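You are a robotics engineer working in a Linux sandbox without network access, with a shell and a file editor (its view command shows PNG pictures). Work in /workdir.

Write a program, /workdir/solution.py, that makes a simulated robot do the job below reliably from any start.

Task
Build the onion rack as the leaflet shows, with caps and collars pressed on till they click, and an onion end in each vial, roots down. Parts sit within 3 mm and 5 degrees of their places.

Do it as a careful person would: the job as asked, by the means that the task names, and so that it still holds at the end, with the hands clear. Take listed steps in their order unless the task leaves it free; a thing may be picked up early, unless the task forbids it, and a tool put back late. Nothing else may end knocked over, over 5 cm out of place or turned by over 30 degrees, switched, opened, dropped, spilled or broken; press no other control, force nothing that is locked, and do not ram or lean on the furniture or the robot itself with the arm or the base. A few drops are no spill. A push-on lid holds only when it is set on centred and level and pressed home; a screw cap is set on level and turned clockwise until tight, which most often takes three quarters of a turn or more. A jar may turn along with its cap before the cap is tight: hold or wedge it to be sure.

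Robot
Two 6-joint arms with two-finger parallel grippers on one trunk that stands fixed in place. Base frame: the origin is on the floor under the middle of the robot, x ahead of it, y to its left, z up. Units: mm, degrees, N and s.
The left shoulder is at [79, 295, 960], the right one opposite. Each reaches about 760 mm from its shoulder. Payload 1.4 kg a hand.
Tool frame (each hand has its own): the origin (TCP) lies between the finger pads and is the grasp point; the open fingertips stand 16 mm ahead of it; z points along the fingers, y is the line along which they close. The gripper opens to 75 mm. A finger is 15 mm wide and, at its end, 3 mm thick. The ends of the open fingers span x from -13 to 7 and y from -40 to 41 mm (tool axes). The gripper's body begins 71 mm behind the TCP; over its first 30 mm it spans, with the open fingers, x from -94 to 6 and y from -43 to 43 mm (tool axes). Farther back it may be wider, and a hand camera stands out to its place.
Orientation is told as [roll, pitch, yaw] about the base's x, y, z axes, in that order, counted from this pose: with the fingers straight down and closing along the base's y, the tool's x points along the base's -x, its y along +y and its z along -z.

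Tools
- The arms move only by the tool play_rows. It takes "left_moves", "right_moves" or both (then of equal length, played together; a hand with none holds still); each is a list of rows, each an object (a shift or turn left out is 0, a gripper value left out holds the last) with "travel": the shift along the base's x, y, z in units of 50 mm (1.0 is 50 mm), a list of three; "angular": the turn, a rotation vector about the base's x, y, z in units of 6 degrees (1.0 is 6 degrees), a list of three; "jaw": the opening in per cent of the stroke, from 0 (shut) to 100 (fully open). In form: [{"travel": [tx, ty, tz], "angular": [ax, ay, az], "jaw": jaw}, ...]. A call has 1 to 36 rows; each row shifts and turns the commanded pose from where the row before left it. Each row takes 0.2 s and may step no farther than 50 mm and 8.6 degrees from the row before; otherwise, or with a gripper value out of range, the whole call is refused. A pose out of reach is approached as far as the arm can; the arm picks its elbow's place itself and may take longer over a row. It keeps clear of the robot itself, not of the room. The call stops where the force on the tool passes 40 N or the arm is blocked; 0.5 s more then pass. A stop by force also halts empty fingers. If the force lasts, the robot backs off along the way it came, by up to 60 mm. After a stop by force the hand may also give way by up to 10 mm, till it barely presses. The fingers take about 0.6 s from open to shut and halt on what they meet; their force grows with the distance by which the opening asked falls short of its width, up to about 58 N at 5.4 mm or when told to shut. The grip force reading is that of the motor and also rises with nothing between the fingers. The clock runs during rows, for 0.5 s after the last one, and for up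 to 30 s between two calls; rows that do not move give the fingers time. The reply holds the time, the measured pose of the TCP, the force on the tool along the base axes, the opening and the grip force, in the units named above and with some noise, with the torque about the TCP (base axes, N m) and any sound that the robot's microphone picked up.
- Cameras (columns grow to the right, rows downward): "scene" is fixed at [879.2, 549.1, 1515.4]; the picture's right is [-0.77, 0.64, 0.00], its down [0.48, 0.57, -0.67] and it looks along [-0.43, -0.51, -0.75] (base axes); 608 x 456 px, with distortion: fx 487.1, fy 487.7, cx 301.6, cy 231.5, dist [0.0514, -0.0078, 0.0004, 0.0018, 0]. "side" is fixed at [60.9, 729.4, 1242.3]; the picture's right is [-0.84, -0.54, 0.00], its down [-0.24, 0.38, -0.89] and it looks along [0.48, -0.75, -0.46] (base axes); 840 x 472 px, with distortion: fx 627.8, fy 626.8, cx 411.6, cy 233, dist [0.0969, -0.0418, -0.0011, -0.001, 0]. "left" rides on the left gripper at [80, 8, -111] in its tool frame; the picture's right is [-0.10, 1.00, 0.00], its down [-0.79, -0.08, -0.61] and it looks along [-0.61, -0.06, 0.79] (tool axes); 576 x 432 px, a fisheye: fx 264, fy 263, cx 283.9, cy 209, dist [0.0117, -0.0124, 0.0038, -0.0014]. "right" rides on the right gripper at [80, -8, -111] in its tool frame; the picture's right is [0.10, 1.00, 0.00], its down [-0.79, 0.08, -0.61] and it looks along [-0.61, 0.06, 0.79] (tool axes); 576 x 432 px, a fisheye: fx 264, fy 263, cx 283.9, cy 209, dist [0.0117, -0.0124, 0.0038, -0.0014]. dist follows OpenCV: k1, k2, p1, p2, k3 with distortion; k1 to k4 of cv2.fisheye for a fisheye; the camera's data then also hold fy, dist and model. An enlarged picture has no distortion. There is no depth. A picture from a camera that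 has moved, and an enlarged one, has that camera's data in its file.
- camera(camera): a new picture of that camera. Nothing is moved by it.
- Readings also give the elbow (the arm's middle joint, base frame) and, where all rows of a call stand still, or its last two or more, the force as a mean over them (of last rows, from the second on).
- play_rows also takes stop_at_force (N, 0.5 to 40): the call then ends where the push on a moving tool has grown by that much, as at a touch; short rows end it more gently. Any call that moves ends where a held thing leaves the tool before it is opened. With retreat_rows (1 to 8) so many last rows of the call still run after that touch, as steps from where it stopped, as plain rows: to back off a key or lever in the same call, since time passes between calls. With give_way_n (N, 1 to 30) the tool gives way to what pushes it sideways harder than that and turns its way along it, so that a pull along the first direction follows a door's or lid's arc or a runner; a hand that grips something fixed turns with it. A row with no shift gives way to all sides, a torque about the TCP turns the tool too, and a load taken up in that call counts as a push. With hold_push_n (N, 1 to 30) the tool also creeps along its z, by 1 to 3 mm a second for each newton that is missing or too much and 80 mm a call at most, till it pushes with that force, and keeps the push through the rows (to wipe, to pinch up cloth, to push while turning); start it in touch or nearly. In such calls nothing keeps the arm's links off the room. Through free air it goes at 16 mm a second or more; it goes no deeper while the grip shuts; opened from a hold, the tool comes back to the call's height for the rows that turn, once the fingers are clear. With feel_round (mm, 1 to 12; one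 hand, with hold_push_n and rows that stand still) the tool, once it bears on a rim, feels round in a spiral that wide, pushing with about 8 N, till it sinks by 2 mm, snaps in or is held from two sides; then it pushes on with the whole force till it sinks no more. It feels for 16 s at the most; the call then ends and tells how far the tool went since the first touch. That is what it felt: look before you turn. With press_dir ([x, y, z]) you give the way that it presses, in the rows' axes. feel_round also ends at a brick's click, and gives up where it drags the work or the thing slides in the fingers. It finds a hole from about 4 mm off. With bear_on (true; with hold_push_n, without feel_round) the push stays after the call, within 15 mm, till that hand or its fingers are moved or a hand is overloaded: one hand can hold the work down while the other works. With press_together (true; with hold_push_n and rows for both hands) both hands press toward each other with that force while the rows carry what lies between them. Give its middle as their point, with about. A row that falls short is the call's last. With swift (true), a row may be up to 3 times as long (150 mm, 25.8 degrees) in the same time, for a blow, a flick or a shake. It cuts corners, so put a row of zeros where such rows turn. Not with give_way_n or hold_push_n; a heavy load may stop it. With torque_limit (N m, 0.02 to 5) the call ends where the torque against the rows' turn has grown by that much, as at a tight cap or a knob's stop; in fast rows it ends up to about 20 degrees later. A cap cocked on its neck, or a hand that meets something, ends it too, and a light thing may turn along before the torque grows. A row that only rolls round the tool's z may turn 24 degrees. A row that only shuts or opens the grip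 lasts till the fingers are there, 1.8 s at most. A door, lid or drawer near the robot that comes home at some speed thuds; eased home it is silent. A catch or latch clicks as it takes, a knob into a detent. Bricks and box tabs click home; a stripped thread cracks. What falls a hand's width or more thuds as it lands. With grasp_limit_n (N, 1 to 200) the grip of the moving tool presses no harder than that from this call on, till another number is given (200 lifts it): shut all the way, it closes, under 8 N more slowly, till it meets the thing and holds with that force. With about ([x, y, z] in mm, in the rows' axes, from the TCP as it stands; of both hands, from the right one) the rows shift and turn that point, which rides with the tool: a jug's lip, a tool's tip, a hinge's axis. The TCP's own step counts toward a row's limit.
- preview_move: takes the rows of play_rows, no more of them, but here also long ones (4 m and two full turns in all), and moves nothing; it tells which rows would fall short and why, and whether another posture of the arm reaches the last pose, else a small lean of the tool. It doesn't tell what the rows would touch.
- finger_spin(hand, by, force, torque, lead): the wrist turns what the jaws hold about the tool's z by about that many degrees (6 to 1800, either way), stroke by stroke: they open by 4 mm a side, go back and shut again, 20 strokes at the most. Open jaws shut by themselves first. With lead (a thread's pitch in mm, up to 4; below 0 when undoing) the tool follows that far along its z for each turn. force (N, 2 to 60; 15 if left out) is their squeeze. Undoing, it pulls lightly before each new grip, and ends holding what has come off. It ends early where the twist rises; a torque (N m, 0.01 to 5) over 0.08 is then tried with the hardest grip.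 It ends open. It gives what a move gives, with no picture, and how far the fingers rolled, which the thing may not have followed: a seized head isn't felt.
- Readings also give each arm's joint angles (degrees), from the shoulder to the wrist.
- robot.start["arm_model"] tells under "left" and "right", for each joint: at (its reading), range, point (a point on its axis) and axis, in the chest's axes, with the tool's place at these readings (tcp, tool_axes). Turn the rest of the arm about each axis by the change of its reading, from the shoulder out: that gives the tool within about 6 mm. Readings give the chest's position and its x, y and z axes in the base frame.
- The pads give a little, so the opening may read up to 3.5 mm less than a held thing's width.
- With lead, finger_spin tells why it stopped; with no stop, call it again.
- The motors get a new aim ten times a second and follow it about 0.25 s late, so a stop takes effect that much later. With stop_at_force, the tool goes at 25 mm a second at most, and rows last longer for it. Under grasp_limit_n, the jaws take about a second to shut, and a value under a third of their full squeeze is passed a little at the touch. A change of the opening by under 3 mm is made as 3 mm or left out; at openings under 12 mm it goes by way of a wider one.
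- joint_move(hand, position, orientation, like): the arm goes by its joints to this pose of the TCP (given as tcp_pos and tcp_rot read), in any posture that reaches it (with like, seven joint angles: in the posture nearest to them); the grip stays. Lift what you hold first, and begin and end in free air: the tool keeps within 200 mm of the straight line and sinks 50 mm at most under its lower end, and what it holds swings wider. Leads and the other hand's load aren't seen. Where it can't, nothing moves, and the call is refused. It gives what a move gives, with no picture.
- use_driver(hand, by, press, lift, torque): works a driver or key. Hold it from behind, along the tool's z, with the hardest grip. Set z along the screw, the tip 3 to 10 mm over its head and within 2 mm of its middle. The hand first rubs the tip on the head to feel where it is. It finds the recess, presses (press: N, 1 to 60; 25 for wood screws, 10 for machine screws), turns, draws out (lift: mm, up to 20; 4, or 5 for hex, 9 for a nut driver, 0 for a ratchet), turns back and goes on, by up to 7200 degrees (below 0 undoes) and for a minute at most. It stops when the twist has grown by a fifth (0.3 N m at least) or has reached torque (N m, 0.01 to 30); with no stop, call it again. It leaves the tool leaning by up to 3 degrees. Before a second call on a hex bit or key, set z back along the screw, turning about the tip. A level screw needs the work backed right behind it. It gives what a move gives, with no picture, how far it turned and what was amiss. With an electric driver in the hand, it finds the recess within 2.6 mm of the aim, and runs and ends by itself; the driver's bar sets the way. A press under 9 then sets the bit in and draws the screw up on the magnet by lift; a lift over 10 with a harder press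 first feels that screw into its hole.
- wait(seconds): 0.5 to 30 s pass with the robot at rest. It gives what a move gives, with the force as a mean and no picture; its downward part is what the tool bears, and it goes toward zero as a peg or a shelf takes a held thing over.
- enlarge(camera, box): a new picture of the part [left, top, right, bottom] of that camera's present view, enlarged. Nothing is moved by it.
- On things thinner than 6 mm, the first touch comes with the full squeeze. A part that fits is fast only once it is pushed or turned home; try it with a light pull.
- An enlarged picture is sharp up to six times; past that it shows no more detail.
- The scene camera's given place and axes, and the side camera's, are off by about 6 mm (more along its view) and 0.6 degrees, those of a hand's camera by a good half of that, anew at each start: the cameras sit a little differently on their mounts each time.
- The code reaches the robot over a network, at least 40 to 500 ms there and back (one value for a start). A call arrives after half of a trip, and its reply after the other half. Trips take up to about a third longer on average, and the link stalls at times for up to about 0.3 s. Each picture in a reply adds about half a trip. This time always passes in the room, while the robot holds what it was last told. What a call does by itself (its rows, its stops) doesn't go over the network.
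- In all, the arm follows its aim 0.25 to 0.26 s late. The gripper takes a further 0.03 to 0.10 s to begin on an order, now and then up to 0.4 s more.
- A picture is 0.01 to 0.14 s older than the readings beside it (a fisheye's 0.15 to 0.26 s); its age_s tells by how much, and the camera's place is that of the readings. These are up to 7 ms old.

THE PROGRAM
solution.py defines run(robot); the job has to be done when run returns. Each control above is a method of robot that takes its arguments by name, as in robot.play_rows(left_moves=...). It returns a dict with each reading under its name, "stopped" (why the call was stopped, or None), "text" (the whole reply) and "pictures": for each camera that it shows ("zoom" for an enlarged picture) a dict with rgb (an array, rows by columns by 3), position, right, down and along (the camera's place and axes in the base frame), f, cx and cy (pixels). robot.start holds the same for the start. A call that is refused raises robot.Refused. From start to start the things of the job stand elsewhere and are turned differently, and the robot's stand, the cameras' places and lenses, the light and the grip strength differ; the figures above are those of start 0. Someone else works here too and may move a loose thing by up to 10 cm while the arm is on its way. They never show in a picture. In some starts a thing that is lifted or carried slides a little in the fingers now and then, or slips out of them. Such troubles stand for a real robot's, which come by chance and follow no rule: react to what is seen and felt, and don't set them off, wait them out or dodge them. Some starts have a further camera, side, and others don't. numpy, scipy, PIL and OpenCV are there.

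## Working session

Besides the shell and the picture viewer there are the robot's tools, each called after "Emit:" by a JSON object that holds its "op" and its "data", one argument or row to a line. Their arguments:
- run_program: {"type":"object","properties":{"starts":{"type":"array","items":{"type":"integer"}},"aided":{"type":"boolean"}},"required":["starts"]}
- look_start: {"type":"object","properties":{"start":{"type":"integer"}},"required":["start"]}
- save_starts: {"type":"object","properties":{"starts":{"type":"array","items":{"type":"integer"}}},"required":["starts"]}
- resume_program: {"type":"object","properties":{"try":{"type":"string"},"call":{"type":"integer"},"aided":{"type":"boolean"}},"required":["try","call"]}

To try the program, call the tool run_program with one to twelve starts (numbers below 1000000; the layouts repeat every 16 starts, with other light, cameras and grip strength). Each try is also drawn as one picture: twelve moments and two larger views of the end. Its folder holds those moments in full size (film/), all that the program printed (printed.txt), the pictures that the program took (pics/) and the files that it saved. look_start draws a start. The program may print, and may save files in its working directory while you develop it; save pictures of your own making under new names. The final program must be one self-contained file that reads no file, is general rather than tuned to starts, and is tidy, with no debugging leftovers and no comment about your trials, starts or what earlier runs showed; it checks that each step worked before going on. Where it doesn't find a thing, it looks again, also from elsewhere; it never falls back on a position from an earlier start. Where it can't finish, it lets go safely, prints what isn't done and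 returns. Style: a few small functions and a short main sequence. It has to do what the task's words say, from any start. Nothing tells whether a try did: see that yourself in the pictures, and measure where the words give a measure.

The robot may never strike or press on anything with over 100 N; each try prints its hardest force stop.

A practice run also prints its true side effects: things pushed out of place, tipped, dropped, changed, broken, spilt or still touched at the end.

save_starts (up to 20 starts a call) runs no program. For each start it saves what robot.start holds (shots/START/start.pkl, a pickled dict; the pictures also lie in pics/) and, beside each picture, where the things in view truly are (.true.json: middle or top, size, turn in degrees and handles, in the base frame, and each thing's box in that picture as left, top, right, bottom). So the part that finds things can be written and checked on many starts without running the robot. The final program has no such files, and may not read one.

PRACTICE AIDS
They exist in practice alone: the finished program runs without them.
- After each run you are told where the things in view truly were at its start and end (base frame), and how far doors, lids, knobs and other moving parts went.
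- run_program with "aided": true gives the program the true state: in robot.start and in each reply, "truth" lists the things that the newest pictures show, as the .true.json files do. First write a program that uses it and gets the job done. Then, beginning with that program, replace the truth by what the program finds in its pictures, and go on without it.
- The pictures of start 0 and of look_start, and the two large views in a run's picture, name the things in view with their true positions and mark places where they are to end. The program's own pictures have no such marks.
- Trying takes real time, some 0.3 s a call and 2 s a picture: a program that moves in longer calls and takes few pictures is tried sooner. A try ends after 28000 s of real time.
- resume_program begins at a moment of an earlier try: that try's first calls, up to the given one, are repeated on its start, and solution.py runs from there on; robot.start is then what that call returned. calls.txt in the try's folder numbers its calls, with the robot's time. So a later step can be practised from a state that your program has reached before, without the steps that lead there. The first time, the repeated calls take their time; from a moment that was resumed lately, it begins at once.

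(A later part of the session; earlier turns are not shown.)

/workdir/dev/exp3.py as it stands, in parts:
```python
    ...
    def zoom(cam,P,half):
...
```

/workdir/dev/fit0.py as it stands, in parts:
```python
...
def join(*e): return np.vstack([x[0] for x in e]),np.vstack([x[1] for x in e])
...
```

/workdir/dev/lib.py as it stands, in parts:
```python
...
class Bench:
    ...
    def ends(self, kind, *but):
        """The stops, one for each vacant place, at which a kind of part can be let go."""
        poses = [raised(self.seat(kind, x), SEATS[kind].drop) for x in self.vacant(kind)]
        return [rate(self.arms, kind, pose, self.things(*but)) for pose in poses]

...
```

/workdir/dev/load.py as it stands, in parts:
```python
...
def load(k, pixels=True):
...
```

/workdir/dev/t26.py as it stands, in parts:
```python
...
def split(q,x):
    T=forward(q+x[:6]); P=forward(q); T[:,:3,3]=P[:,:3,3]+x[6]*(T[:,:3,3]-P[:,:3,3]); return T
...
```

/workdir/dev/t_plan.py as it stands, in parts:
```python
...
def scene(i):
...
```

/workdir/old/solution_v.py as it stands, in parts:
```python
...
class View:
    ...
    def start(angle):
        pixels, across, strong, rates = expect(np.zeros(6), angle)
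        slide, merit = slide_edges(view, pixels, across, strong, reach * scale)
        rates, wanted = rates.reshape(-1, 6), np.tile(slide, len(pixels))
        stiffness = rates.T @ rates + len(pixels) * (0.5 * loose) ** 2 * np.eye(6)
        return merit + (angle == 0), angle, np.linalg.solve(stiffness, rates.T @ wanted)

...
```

View /workdir/runs/051_start400/film.png

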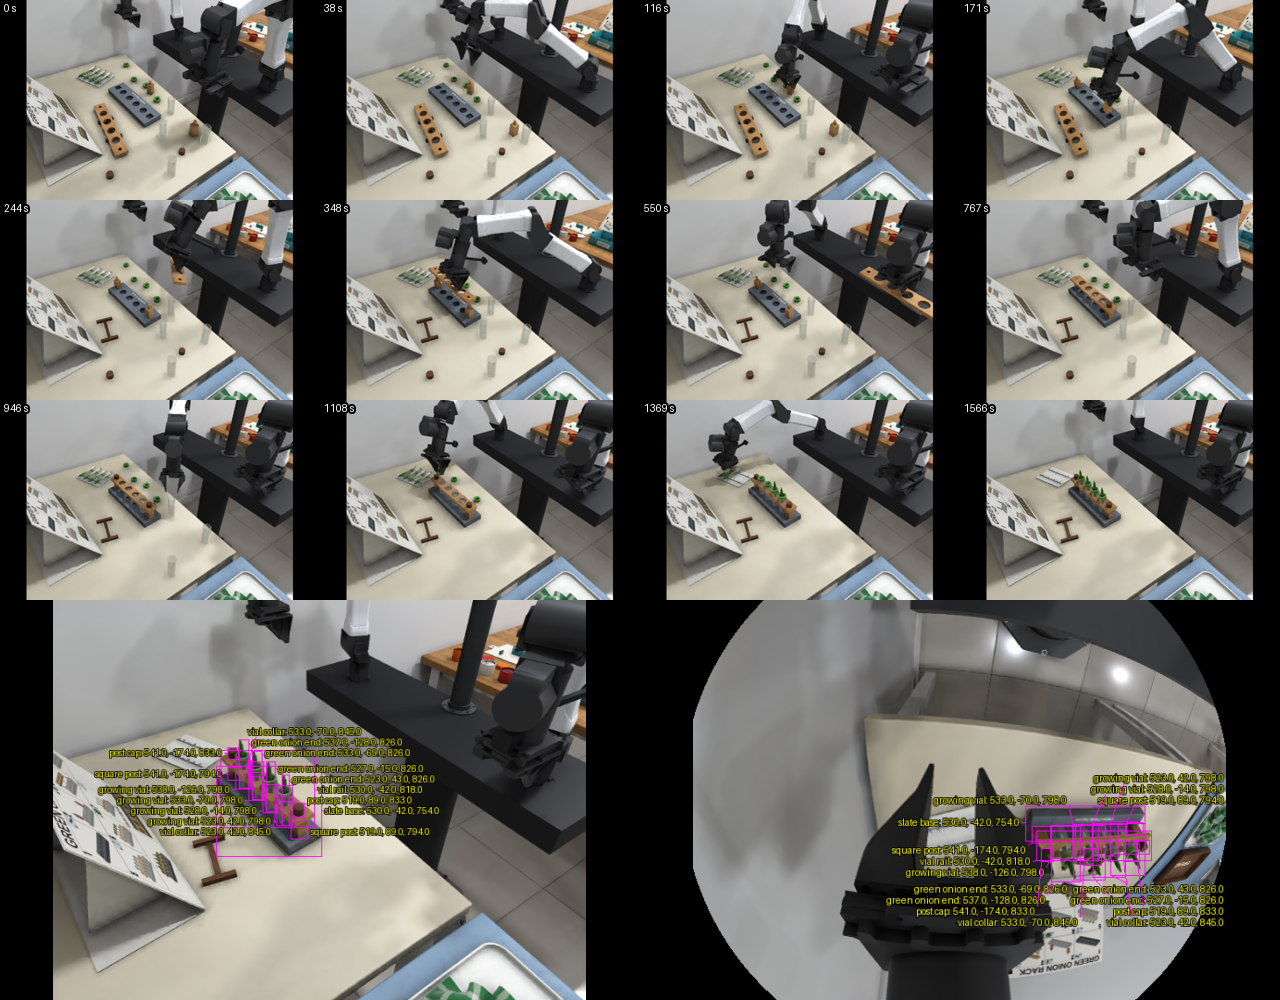

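```bash
cd /workdir && cat > dev/final_montage.py <<'EOF'
import glob, json, sys
import numpy as np
from PIL import Image, ImageDraw
bases={392:(515,-61),393:(410,12),394:(451,-95),395:(396,55),396:(506,-56),397:(513,-100),398:(462,-95),399:(449,-111),400:(530,-42),401:(424,-92),402:(457,-144),403:(483,-128)}
W=380
sheet=Image.new('RGB',(4*W,3*W)); close=Image.new('RGB',(4*W,3*W))
for i,(s,b) in enumerate(bases.items()):
    d=f'runs/051_start{s}'
    im=Image.open(sorted(glob.glob(d+'/film/*.png'))[-1]).convert('RGB')
    js=sorted(glob.glob(d+'/pics/*scene.json'))
    c=json.load(open(js[0]))
    p=np.array([*b,810])-c['position']
    z=p@c['along']; u=c['cx']+c['f']*(p@c['right'])/z; v=c['cy']+c['f']*(p@c['down'])/z
    k=im.width/Image.open(js[0][:-4]+'png').width
    h=c['f']*175/z
    t=im.crop([int(k*x) for x in (u-h,v-h,u+h,v+h)]).resize((W,W),Image.LANCZOS)
    ImageDraw.Draw(t).text((4,4),str(s),fill='red')
    sheet.paste(t,(i%4*W,i//4*W))
    zs=sorted(glob.glob(d+'/pics/*zoom.png'),key=lambda f:int(f.split('/')[-1].split('_')[0]))
    t=Image.open(zs[-2]).convert('RGB').resize((W,W),Image.LANCZOS)
    ImageDraw.Draw(t).text((4,4),str(s),fill='red')
    close.paste(t,(i%4*W,i//4*W))
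sheet.save('/tmp/ends.png'); close.save('/tmp/close.png')
EOF
python3 dev/final_montage.py
```

```text
(no output)
```

View /tmp/ends.png

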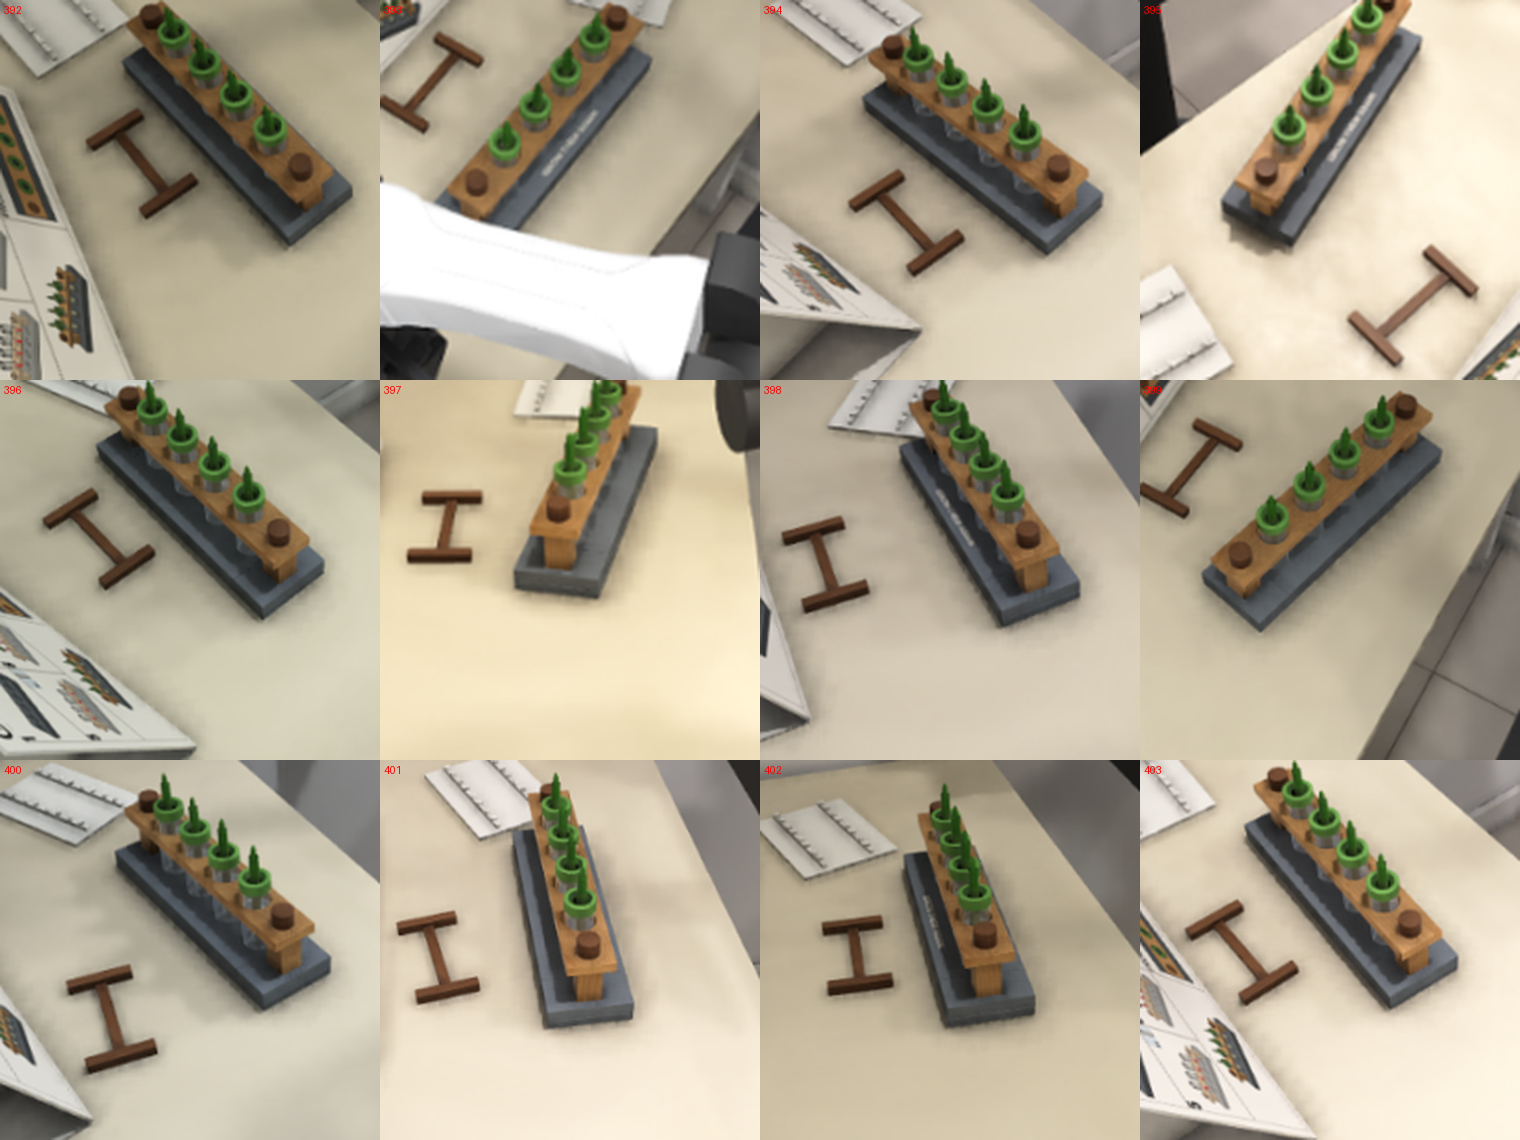

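View /tmp/close.png

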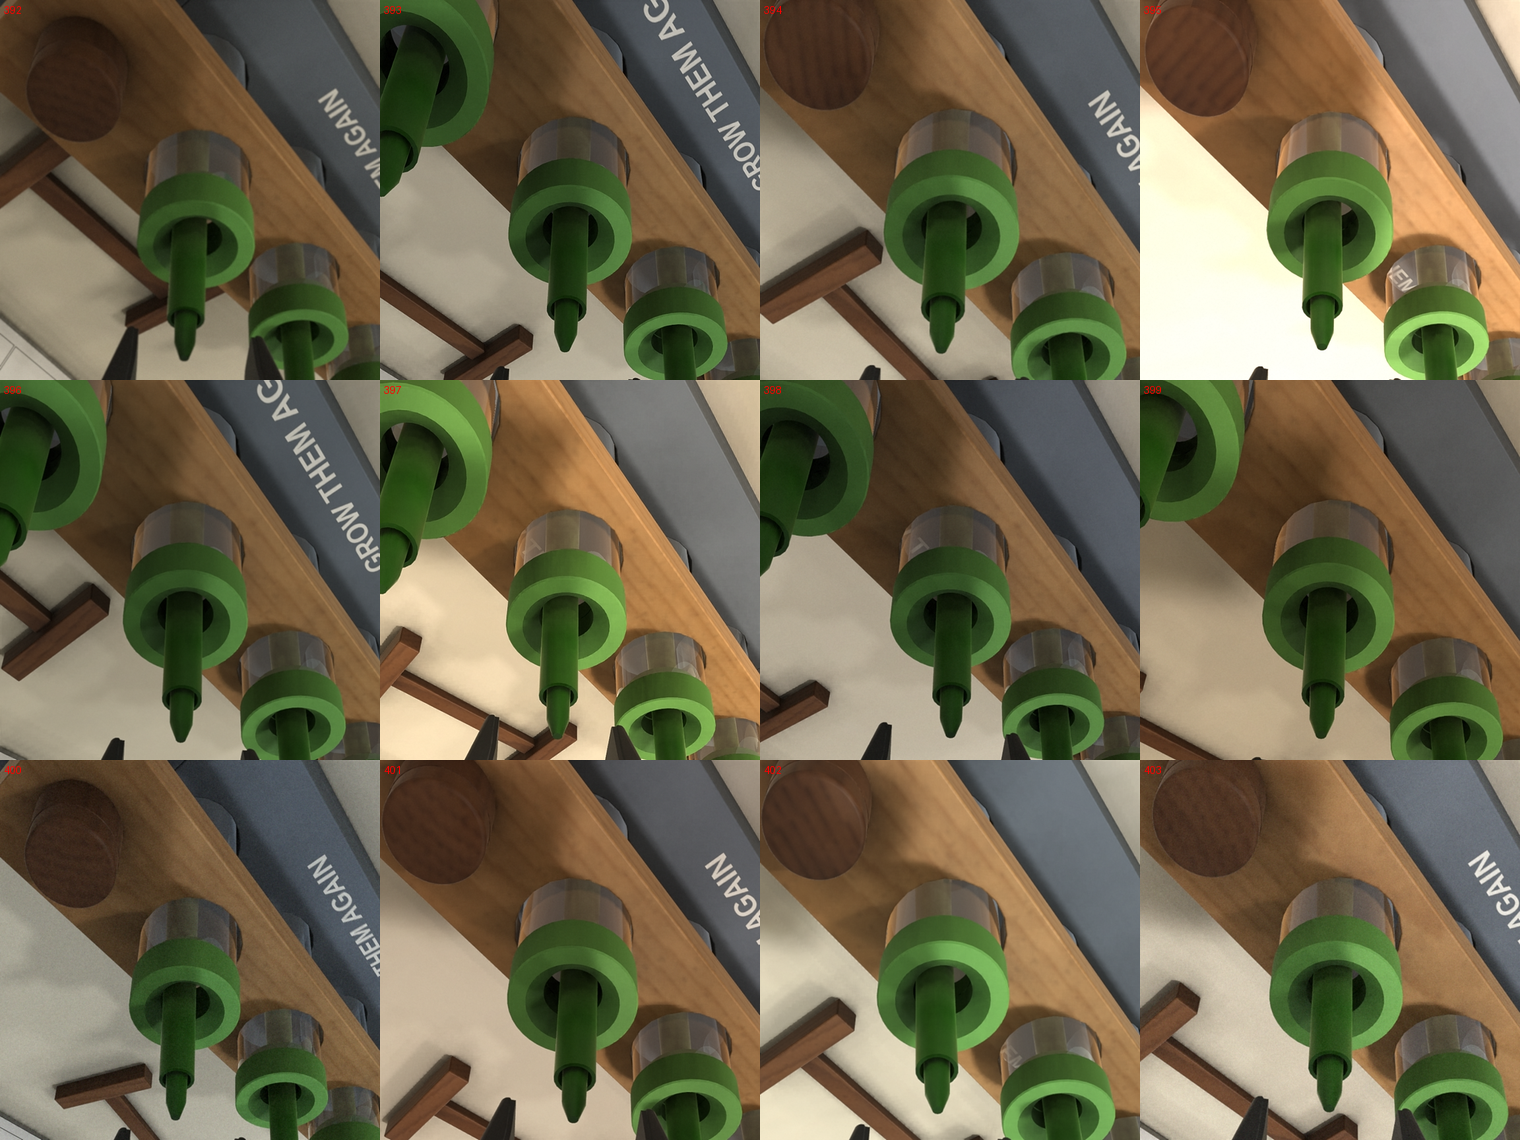

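```bash
cd /workdir && sed -n '/^def straighten/,/^def /p' solution.py; grep -n camera runs/051_start392/calls.txt | tr '\n' ';'; tail -25 runs/051_start403/calls.txt | tr '\n' ';'; cmp solution.py old/solution_v.py && cat > solution.py <<'EOF'
def run(robot):
    print('stopped:', robot.start.get('stopped'))
    print([l for l in robot.start.get('text', '').splitlines() if 'short' in l or 'force' in l or 'block' in l])
    reply = robot.camera(camera='scene')
    truth = reply.get('truth') or []
    print(truth if isinstance(truth, dict) else '\n'.join(map(str, truth)))
EOF
```

```text
def straighten(bench, onion, heading):
    """Pinches an onion's top lightly over the middle of its vial till, seen from a heading, it stands true. Each pinch
    makes up for the error of the one before."""
    bench.set_rack(bench.rack[0].pose)
    grip, headings = GRIPS['onion'], heading + yaw_of(inv(onion.pose) @ bench.rack[0].pose) + np.array([[0], [180]])
    pinches = (tool_pose([0, 0, 113], headings, np.arange(10, 61, 5)) @ shift(0, 0, -8)).reshape(-1, 4, 4)
    costs = {arm: strain(arm, onion.pose @ pinches, grip.gap, bench.things(onion)) for arm in bench.arms}
    arm = min(costs, key=lambda arm: costs[arm].min())
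    if not np.isfinite(costs[arm].min()):
        return False
    pinch = pinches[costs[arm].argmin()]
    bench.make_room(arm)
    arm.jaw = 100 * grip.gap / FULL_GAP
    travel(arm, raised(onion.pose @ pinch, 38), bench.things())
    aside = 0
    for attempt in range(9):
        off, lean = stance(bench, arm, onion)
        if abs(off) < 1.2 + 0.1 * attempt and abs(lean) < 2.5:
            return True
        if attempt:
            aside = np.clip(aside - 0.7 * off, -3, 3)
        arm.descend(onion.pose @ pinch @ shift(aside * Y), [20, 8, 0])
        arm.play([arm.target] * 6, gap=0, grasp_limit_n=3)
        arm.play([arm.target] * 2, gap=grip.gap)
        lift(arm, 38)
    return False


# ---------------------------------------------------------------- the job

DETOUR = 8
QUARTERS = [(450, 250), (450, -300), (620, -200), (620, 150)]


def plan(bench, kind):
4:4 4.7 s camera;7:7 8.6 s camera;10:10 11.4 s camera;13:13 15.1 s camera;16:16 19.8 s camera;19:19 22.9 s camera;22:22 25.8 s camera;25:25 28.8 s camera;28:28 32.7 s camera;31:31 36.1 s camera;35:35 45.3 s camera;38:38 52.7 s camera;41:41 55.4 s camera;44:44 58.9 s camera;47:47 62.9 s camera;50:50 66.1 s camera;53:53 69.1 s camera;56:56 71.7 s camera;59:59 75.8 s camera;62:62 79.0 s camera;106:106 181.5 s camera;108:108 183.5 s camera;114:114 194.1 s camera;116:116 196.9 s camera;123:123 207.7 s camera;125:125 211.0 s camera;132:132 221.8 s camera;134:134 224.9 s camera;141:141 236.1 s camera;143:143 239.8 s camera;151:151 252.3 s camera;483:483 1015.6 s camera;485:485 1020.3 s camera;487:487 1022.9 s camera;489:489 1026.3 s camera;492:492 1034.1 s camera;494:494 1037.7 s camera;496:496 1040.3 s camera;498:498 1043.7 s camera;500:500 1047.1 s camera;502:502 1049.9 s camera;504:504 1052.7 s camera;506:506 1055.1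 s camera;508:508 1059.1 s camera;510:510 1062.1 s camera;588 1301.3 s play_rows;589 1302.7 s play_rows;590 1305.8 s play_rows;591 1306.8 s play_rows;592 1309.1 s play_rows;593 1309.2 s enlarge;594 1312.3 s play_rows;595 1312.5 s enlarge;596 1316.2 s play_rows;597 1316.3 s enlarge;598 1318.3 s play_rows;599 1320.0 s play_rows;600 1321.4 s play_rows;601 1324.5 s play_rows;602 1325.7 s play_rows;603 1328.0 s play_rows;604 1328.1 s enlarge;605 1330.3 s play_rows;606 1331.9 s play_rows;607 1333.4 s play_rows;608 1336.4 s play_rows;609 1337.7 s play_rows;610 1339.9 s play_rows;611 1340.0 s enlarge;612 1344.2 s play_rows;
```

Emit:
{"op": "resume_program", "data": {
  "try": "051_start403",
  "call": 612,
  "aided": true
}}

```text
start 403: the program ran to its end; ended at 1344 s after 1 calls; force stops 0; side effects: none; picture: runs/052_start403/film.png
truly, at the start (base frame, mm): slate base middle [483.0, -128.0, 754.0], turned -92.0 degrees; square post middle [401.0, -80.0, 780.0], turned 170.0 degrees; square post middle [651.0, 217.0, 780.0], turned 99.0 degrees; vial rail middle [611.0, -86.0, 758.0], turned 94.0 degrees; growing vial middle [351.0, 276.0, 784.0], turned -133.0 degrees; green onion end middle [588.0, -384.0, 759.0], turned -92.0 degrees; growing vial middle [355.0, 55.0, 784.0], turned -64.0 degrees; green onion end middle [587.0, -424.0, 759.0], turned -92.0 degrees; growing vial middle [390.0, 163.0, 784.0], turned 159.0 degrees; green onion end middle [586.0, -464.0, 759.0], turned -92.0 degrees; growing vial middle [452.0, 159.0, 784.0], turned 176.0 degrees; green onion end middle [585.0, -504.0, 759.0], turned -92.0 degrees; post cap middle [523.0, 117.0, 749.0], turned 87.0 degrees; post cap middle [707.0, 155.0, 749.0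], turned 95.0 degrees; vial collar middle [473.0, -534.0, 749.0], turned -103.0 degrees; vial collar middle [461.0, -407.0, 749.0], turned -41.0 degrees
truly, at the end (base frame, mm): slate base middle [483.0, -128.0, 754.0], turned -92.0 degrees; square post middle [479.0, -259.0, 794.0], turned 178.0 degrees; square post middle [488.0, 5.0, 794.0], turned 88.0 degrees; vial rail middle [483.0, -127.0, 818.0], turned 88.0 degrees; growing vial middle [481.0, -211.0, 798.0], turned -179.0 degrees; green onion end middle [482.0, -155.0, 826.0], turned -150.0 degrees; growing vial middle [482.0, -156.0, 798.0], turned -97.0 degrees; green onion end middle [484.0, -101.0, 826.0], turned -145.0 degrees; growing vial middle [485.0, -100.0, 798.0], turned 139.0 degrees; green onion end middle [486.0, -43.0, 826.0], turned -146.0 degrees; growing vial middle [486.0, -44.0, 798.0], turned 161.0 degrees; green onion end middle [478.0, -211.0, 827.0], turned -91.0 degrees; post cap middle [488.0, 5.0, 833.0], turned 96.0 degrees; post cap middle [479.0, -259.0, 833.0], turned 54.0 degrees; vial collar middle [482.0, -156.0, 845.0], turned -58.0 degrees; vial collar middle [486.0, -44.0, 845.0], turned 11.0 degrees
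stopped: None
['left_ft_force: [-1.3, -0.2, -0.9]', 'left_mean force: [-0.89, -0.39, -0.25]', 'left_grip_force: 0.1', 'right_ft_force: [2.5, -0.9, 1.3]', 'right_mean force: [4.24, -0.99, 1.68]', 'right_grip_force: 0.0']
{'name': 'slate base', 'centre': [483.0, -128.0, 754.0], 'size': [310.0, 90.0, 28.0], 'yaw': -92.0, 'tilt': 0, 'foot_top_z': [740.0, 768.0]}
{'name': 'square post', 'centre': [479.0, -259.0, 794.0], 'size': [26.0, 26.0, 80.0], 'yaw': 178.0, 'tilt': 0, 'foot_top_z': [754.0, 834.0]}
{'name': 'square post', 'centre': [488.0, 5.0, 794.0], 'size': [26.0, 26.0, 80.0], 'yaw': 88.0, 'tilt': 0, 'foot_top_z': [754.0, 834.0]}
{'name': 'vial rail', 'centre': [483.0, -127.0, 818.0], 'size': [304.0, 50.0, 12.0], 'yaw': 88.0, 'tilt': 0, 'foot_top_z': [812.0, 824.0]}
{'name': 'growing vial', 'centre': [481.0, -211.0, 798.0], 'size': [32.0, 32.0, 88.0], 'yaw': -179.0, 'tilt': 0, 'foot_top_z': [754.0, 842.0]}
{'name': 'green onion end', 'centre': [482.0, -155.0, 826.0], 'size': [12.0, 12.0, 135.0], 'yaw': -150.0, 'tilt': 0, 'foot_top_z': [759.0, 894.0]}
{'name': 'growing vial', 'centre': [482.0, -156.0, 798.0], 'size': [32.0, 32.0, 88.0], 'yaw': -97.0, 'tilt': 0, 'foot_top_z': [754.0, 842.0]}
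{'name': 'green onion end', 'centre': [484.0, -101.0, 826.0], 'size': [12.0, 12.0, 135.0], 'yaw': -145.0, 'tilt': 0, 'foot_top_z': [759.0, 894.0]}
{'name': 'growing vial', 'centre': [485.0, -100.0, 798.0], 'size': [32.0, 32.0, 88.0], 'yaw': 139.0, 'tilt': 0, 'foot_top_z': [754.0, 842.0]}
{'name': 'green onion end', 'centre': [486.0, -43.0, 826.0], 'size': [12.0, 12.0, 135.0], 'yaw': -146.0, 'tilt': 0, 'foot_top_z': [759.0, 894.0]}
{'name': 'growing vial', 'centre': [486.0, -44.0, 798.0], 'size': [32.0, 32.0, 88.0], 'yaw': 161.0, 'tilt': 0, 'foot_top_z': [754.0, 842.0]}
{'name': 'green onion end', 'centre': [478.0, -211.0, 827.0], 'size': [12.0, 12.0, 135.0], 'yaw': -91.0, 'tilt': 1, 'foot_top_z': [759.0, 894.0]}
{'name': 'post cap', 'centre': [488.0, 5.0, 833.0], 'size': [24.0, 24.0, 18.0], 'yaw': 96.0, 'tilt': 0, 'foot_top_z': [824.0, 842.0]}
{'name': 'post cap', 'centre': [479.0, -259.0, 833.0], 'size': [24.0, 24.0, 18.0], 'yaw': 54.0, 'tilt': 0, 'foot_top_z': [824.0, 842.0]}
{'name': 'vial collar', 'centre': [482.0, -156.0, 845.0], 'size': [34.0, 34.0, 19.0], 'yaw': -58.0, 'tilt': 0, 'foot_top_z': [835.0, 854.0]}
{'name': 'vial collar', 'centre': [486.0, -44.0, 845.0], 'size': [34.0, 34.0, 19.0], 'yaw': 11.0, 'tilt': 0, 'foot_top_z': [835.0, 854.0]}
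```

```bash
cd /workdir && sed -n 472,484p runs/051_start392/calls.txt | tr '\n' ';'
```

```text
472 993.1 s play_rows;473 993.2 s enlarge;474 995.3 s play_rows;475 995.4 s enlarge;476 996.9 s play_rows;477 998.3 s play_rows;478 1000.5 s play_rows;479 1002.5 s play_rows;480 1007.1 s play_rows;481 1011.5 s play_rows;482 1015.5 s play_rows;483 1015.6 s camera;484 1020.2 s play_rows;
```

Emit:
{"op": "resume_program", "data": {
  "try": "051_start392",
  "call": 481
}}

```text
start 392: the program ran to its end; ended at 1012 s after 1 calls; force stops 0; side effects: on onion2 is still touched; picture: runs/053_start392/film.png
truly, at the start (base frame, mm): slate base middle [515.0, -61.0, 754.0], turned -89.0 degrees; square post middle [428.0, 24.0, 780.0], turned -13.0 degrees; square post middle [401.0, 107.0, 780.0], turned -15.0 degrees; vial rail middle [617.0, -97.0, 758.0], turned -91.0 degrees; growing vial middle [351.0, 302.0, 784.0], turned 76.0 degrees; green onion end middle [581.0, -302.0, 759.0], turned -89.0 degrees; growing vial middle [339.0, 146.0, 784.0], turned -111.0 degrees; green onion end middle [581.0, -342.0, 759.0], turned -89.0 degrees; growing vial middle [555.0, 262.0, 784.0], turned 97.0 degrees; green onion end middle [581.0, -382.0, 759.0], turned -89.0 degrees; growing vial middle [438.0, 207.0, 784.0], turned 148.0 degrees; green onion end middle [582.0, -422.0, 759.0], turned -89.0 degrees; post cap middle [531.0, 169.0, 749.0], turned -61.0 degrees; post cap middle [592.0, 107.0, 749.0], turned 100.0 degrees; vial collar middle [428.0, -108.0, 749.0], turned 73.0 degrees; vial collar middle [423.0, -204.0, 749.0], turned 104.0 degrees
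truly, at the end (base frame, mm): slate base middle [515.0, -61.0, 754.0], turned -89.0 degrees; square post middle [517.0, -194.0, 794.0], turned -89.0 degrees; square post middle [513.0, 70.0, 794.0], turned 1.0 degrees; vial rail middle [515.0, -62.0, 818.0], turned -89.0 degrees; growing vial middle [516.0, -146.0, 798.0], turned 52.0 degrees; green onion end middle [516.0, 22.0, 826.0], turned -63.0 degrees; growing vial middle [515.0, -89.0, 798.0], turned -131.0 degrees; green onion end middle [517.0, -32.0, 827.0], turned -59.0 degrees; growing vial middle [514.0, 23.0, 798.0], turned 55.0 degrees; green onion end middle [251.0, -370.0, 985.0], turned -86.0 degrees; growing vial middle [515.0, -33.0, 798.0], turned 115.0 degrees; green onion end middle [582.0, -422.0, 759.0], turned -89.0 degrees; post cap middle [513.0, 70.0, 833.0], turned -90.0 degrees; post cap middle [517.0, -194.0, 833.0], turned 101.0 degrees; vial collar middle [514.0, 23.0, 845.0], turned 102.0 degrees; vial collar middle [516.0, -146.0, 845.0], turned 116.0 degrees
stopped: None
['left_ft_force: [0.5, -0.3, 0.5]', 'left_mean force: [-0.12, 0.16, 0.09]', 'left_grip_force: 0.1', 'right_ft_force: [3.9, 1.1, 1.1]', 'right_mean force: [4.05, 0.32, 1.86]', 'right_grip_force: 25.7']
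```

```bash
cd /workdir && cp old/solution_v.py solution.py && cmp solution.py runs/051_start403/solution.py && cmp solution.py runs/049_start380/solution.py && echo "restored: identical to the program of the 24 tries"; python3 -c "import ast;ast.parse(open('solution.py').read());print('parses')"; grep -n -E "truth|open\(|pickle|np\.load|imread|imwrite|\.save\(" solution.py; grep -n -E "^(import|from) " solution.py; grep -n "print(" solution.py
```

```text
restored: identical to the program of the 24 tries
parses
6:from collections import namedtuple
7:from contextlib import suppress
8:from functools import lru_cache
9:from itertools import product
11:import cv2
12:import numpy as np
13:from scipy import ndimage
14:from scipy.optimize import least_squares
15:from scipy.spatial.transform import Rotation
1661:            print(f'Looking again: {trouble}.')
1681:        print('The rack is built.')
1684:        print(f'Not done, because {trouble}. Still to be put in: {", ".join(missing) or "nothing"}.')
```

```bash
cd /workdir && cat > solution.py <<'EOF'
def run(robot):
    print('stopped:', robot.start.get('stopped'))
    print(robot.start.get('text'))
EOF
```

```text
(no output)
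```

Emit:
{"op": "resume_program", "data": {
  "try": "051_start392",
  "call": 480
}}

```text
start 392: the program ran to its end; ended at 1007 s after 0 calls; force stops 0; side effects: on onion2 is still touched; picture: runs/054_start392/film.png
truly, at the start (base frame, mm): slate base middle [515.0, -61.0, 754.0], turned -89.0 degrees; square post middle [428.0, 24.0, 780.0], turned -13.0 degrees; square post middle [401.0, 107.0, 780.0], turned -15.0 degrees; vial rail middle [617.0, -97.0, 758.0], turned -91.0 degrees; growing vial middle [351.0, 302.0, 784.0], turned 76.0 degrees; green onion end middle [581.0, -302.0, 759.0], turned -89.0 degrees; growing vial middle [339.0, 146.0, 784.0], turned -111.0 degrees; green onion end middle [581.0, -342.0, 759.0], turned -89.0 degrees; growing vial middle [555.0, 262.0, 784.0], turned 97.0 degrees; green onion end middle [581.0, -382.0, 759.0], turned -89.0 degrees; growing vial middle [438.0, 207.0, 784.0], turned 148.0 degrees; green onion end middle [582.0, -422.0, 759.0], turned -89.0 degrees; post cap middle [531.0, 169.0, 749.0], turned -61.0 degrees; post cap middle [592.0, 107.0, 749.0], turned 100.0 degrees; vial collar middle [428.0, -108.0, 749.0], turned 73.0 degrees; vial collar middle [423.0, -204.0, 749.0], turned 104.0 degrees
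truly, at the end (base frame, mm): slate base middle [515.0, -61.0, 754.0], turned -89.0 degrees; square post middle [517.0, -194.0, 794.0], turned -89.0 degrees; square post middle [513.0, 70.0, 794.0], turned 1.0 degrees; vial rail middle [515.0, -62.0, 818.0], turned -89.0 degrees; growing vial middle [516.0, -146.0, 798.0], turned 52.0 degrees; green onion end middle [516.0, 22.0, 826.0], turned -63.0 degrees; growing vial middle [515.0, -89.0, 798.0], turned -131.0 degrees; green onion end middle [517.0, -32.0, 827.0], turned -59.0 degrees; growing vial middle [514.0, 23.0, 798.0], turned 55.0 degrees; green onion end middle [572.0, -170.0, 921.0], turned -67.0 degrees; growing vial middle [515.0, -33.0, 798.0], turned 115.0 degrees; green onion end middle [582.0, -422.0, 759.0], turned -89.0 degrees; post cap middle [513.0, 70.0, 833.0], turned -90.0 degrees; post cap middle [517.0, -194.0, 833.0], turned 101.0 degrees; vial collar middle [514.0, 23.0, 845.0], turned 102.0 degrees; vial collar middle [516.0, -146.0, 845.0], turned 116.0 degrees
stopped: None
clock: 1007.1
left_tcp_pos: [267.5, 382.6, 999.8]
left_tcp_rot: [1.2, -0.2, -2.1]
left_ft_force: [0.5, -0.3, 0.5]
left_torque: [-0.02, 0.01, 0.02]
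left_finger_gap: 45.4
left_grip_force: 0.0
left_joint angles: [-17.1, -2.1, 0.0, 102.2, 79.4, 91.1, -19.2]
left_elbow: [69.9, 303.0, 1224.2]
right_tcp_pos: [578.7, -169.3, 939.9]
right_tcp_rot: [-1.1, -21.7, 21.7]
right_ft_force: [2.6, -0.4, 0.5]
right_torque: [0.02, 0.08, 0.05]
right_finger_gap: 9.8
right_grip_force: 25.1
right_joint angles: [14.2, 62.6, 0.0, 18.3, 77.4, 88.3, -7.0]
right_elbow: [306.9, -238.2, 1081.2]
right hand out of reach, approached as far as the arm can: row 18 (row 18: the arm can't take that pose from this posture; short by 10.0 mm and 1.0 degrees)
right joints allow a turn about the tool's z of: [130.0, -110.0]
chest position: [0.0, -0.1, 959.9]
chest axes: [[1.0, 0.0, 0.0], [0.0, 1.0, 0.0], [0.0, 0.0, 1.0]]
```

```bash
cd /workdir && cp old/solution_v.py solution.py && cmp solution.py runs/051_start403/solution.py && echo "restored"; wc -l solution.py
```

```text
restored
1690 solution.py
```

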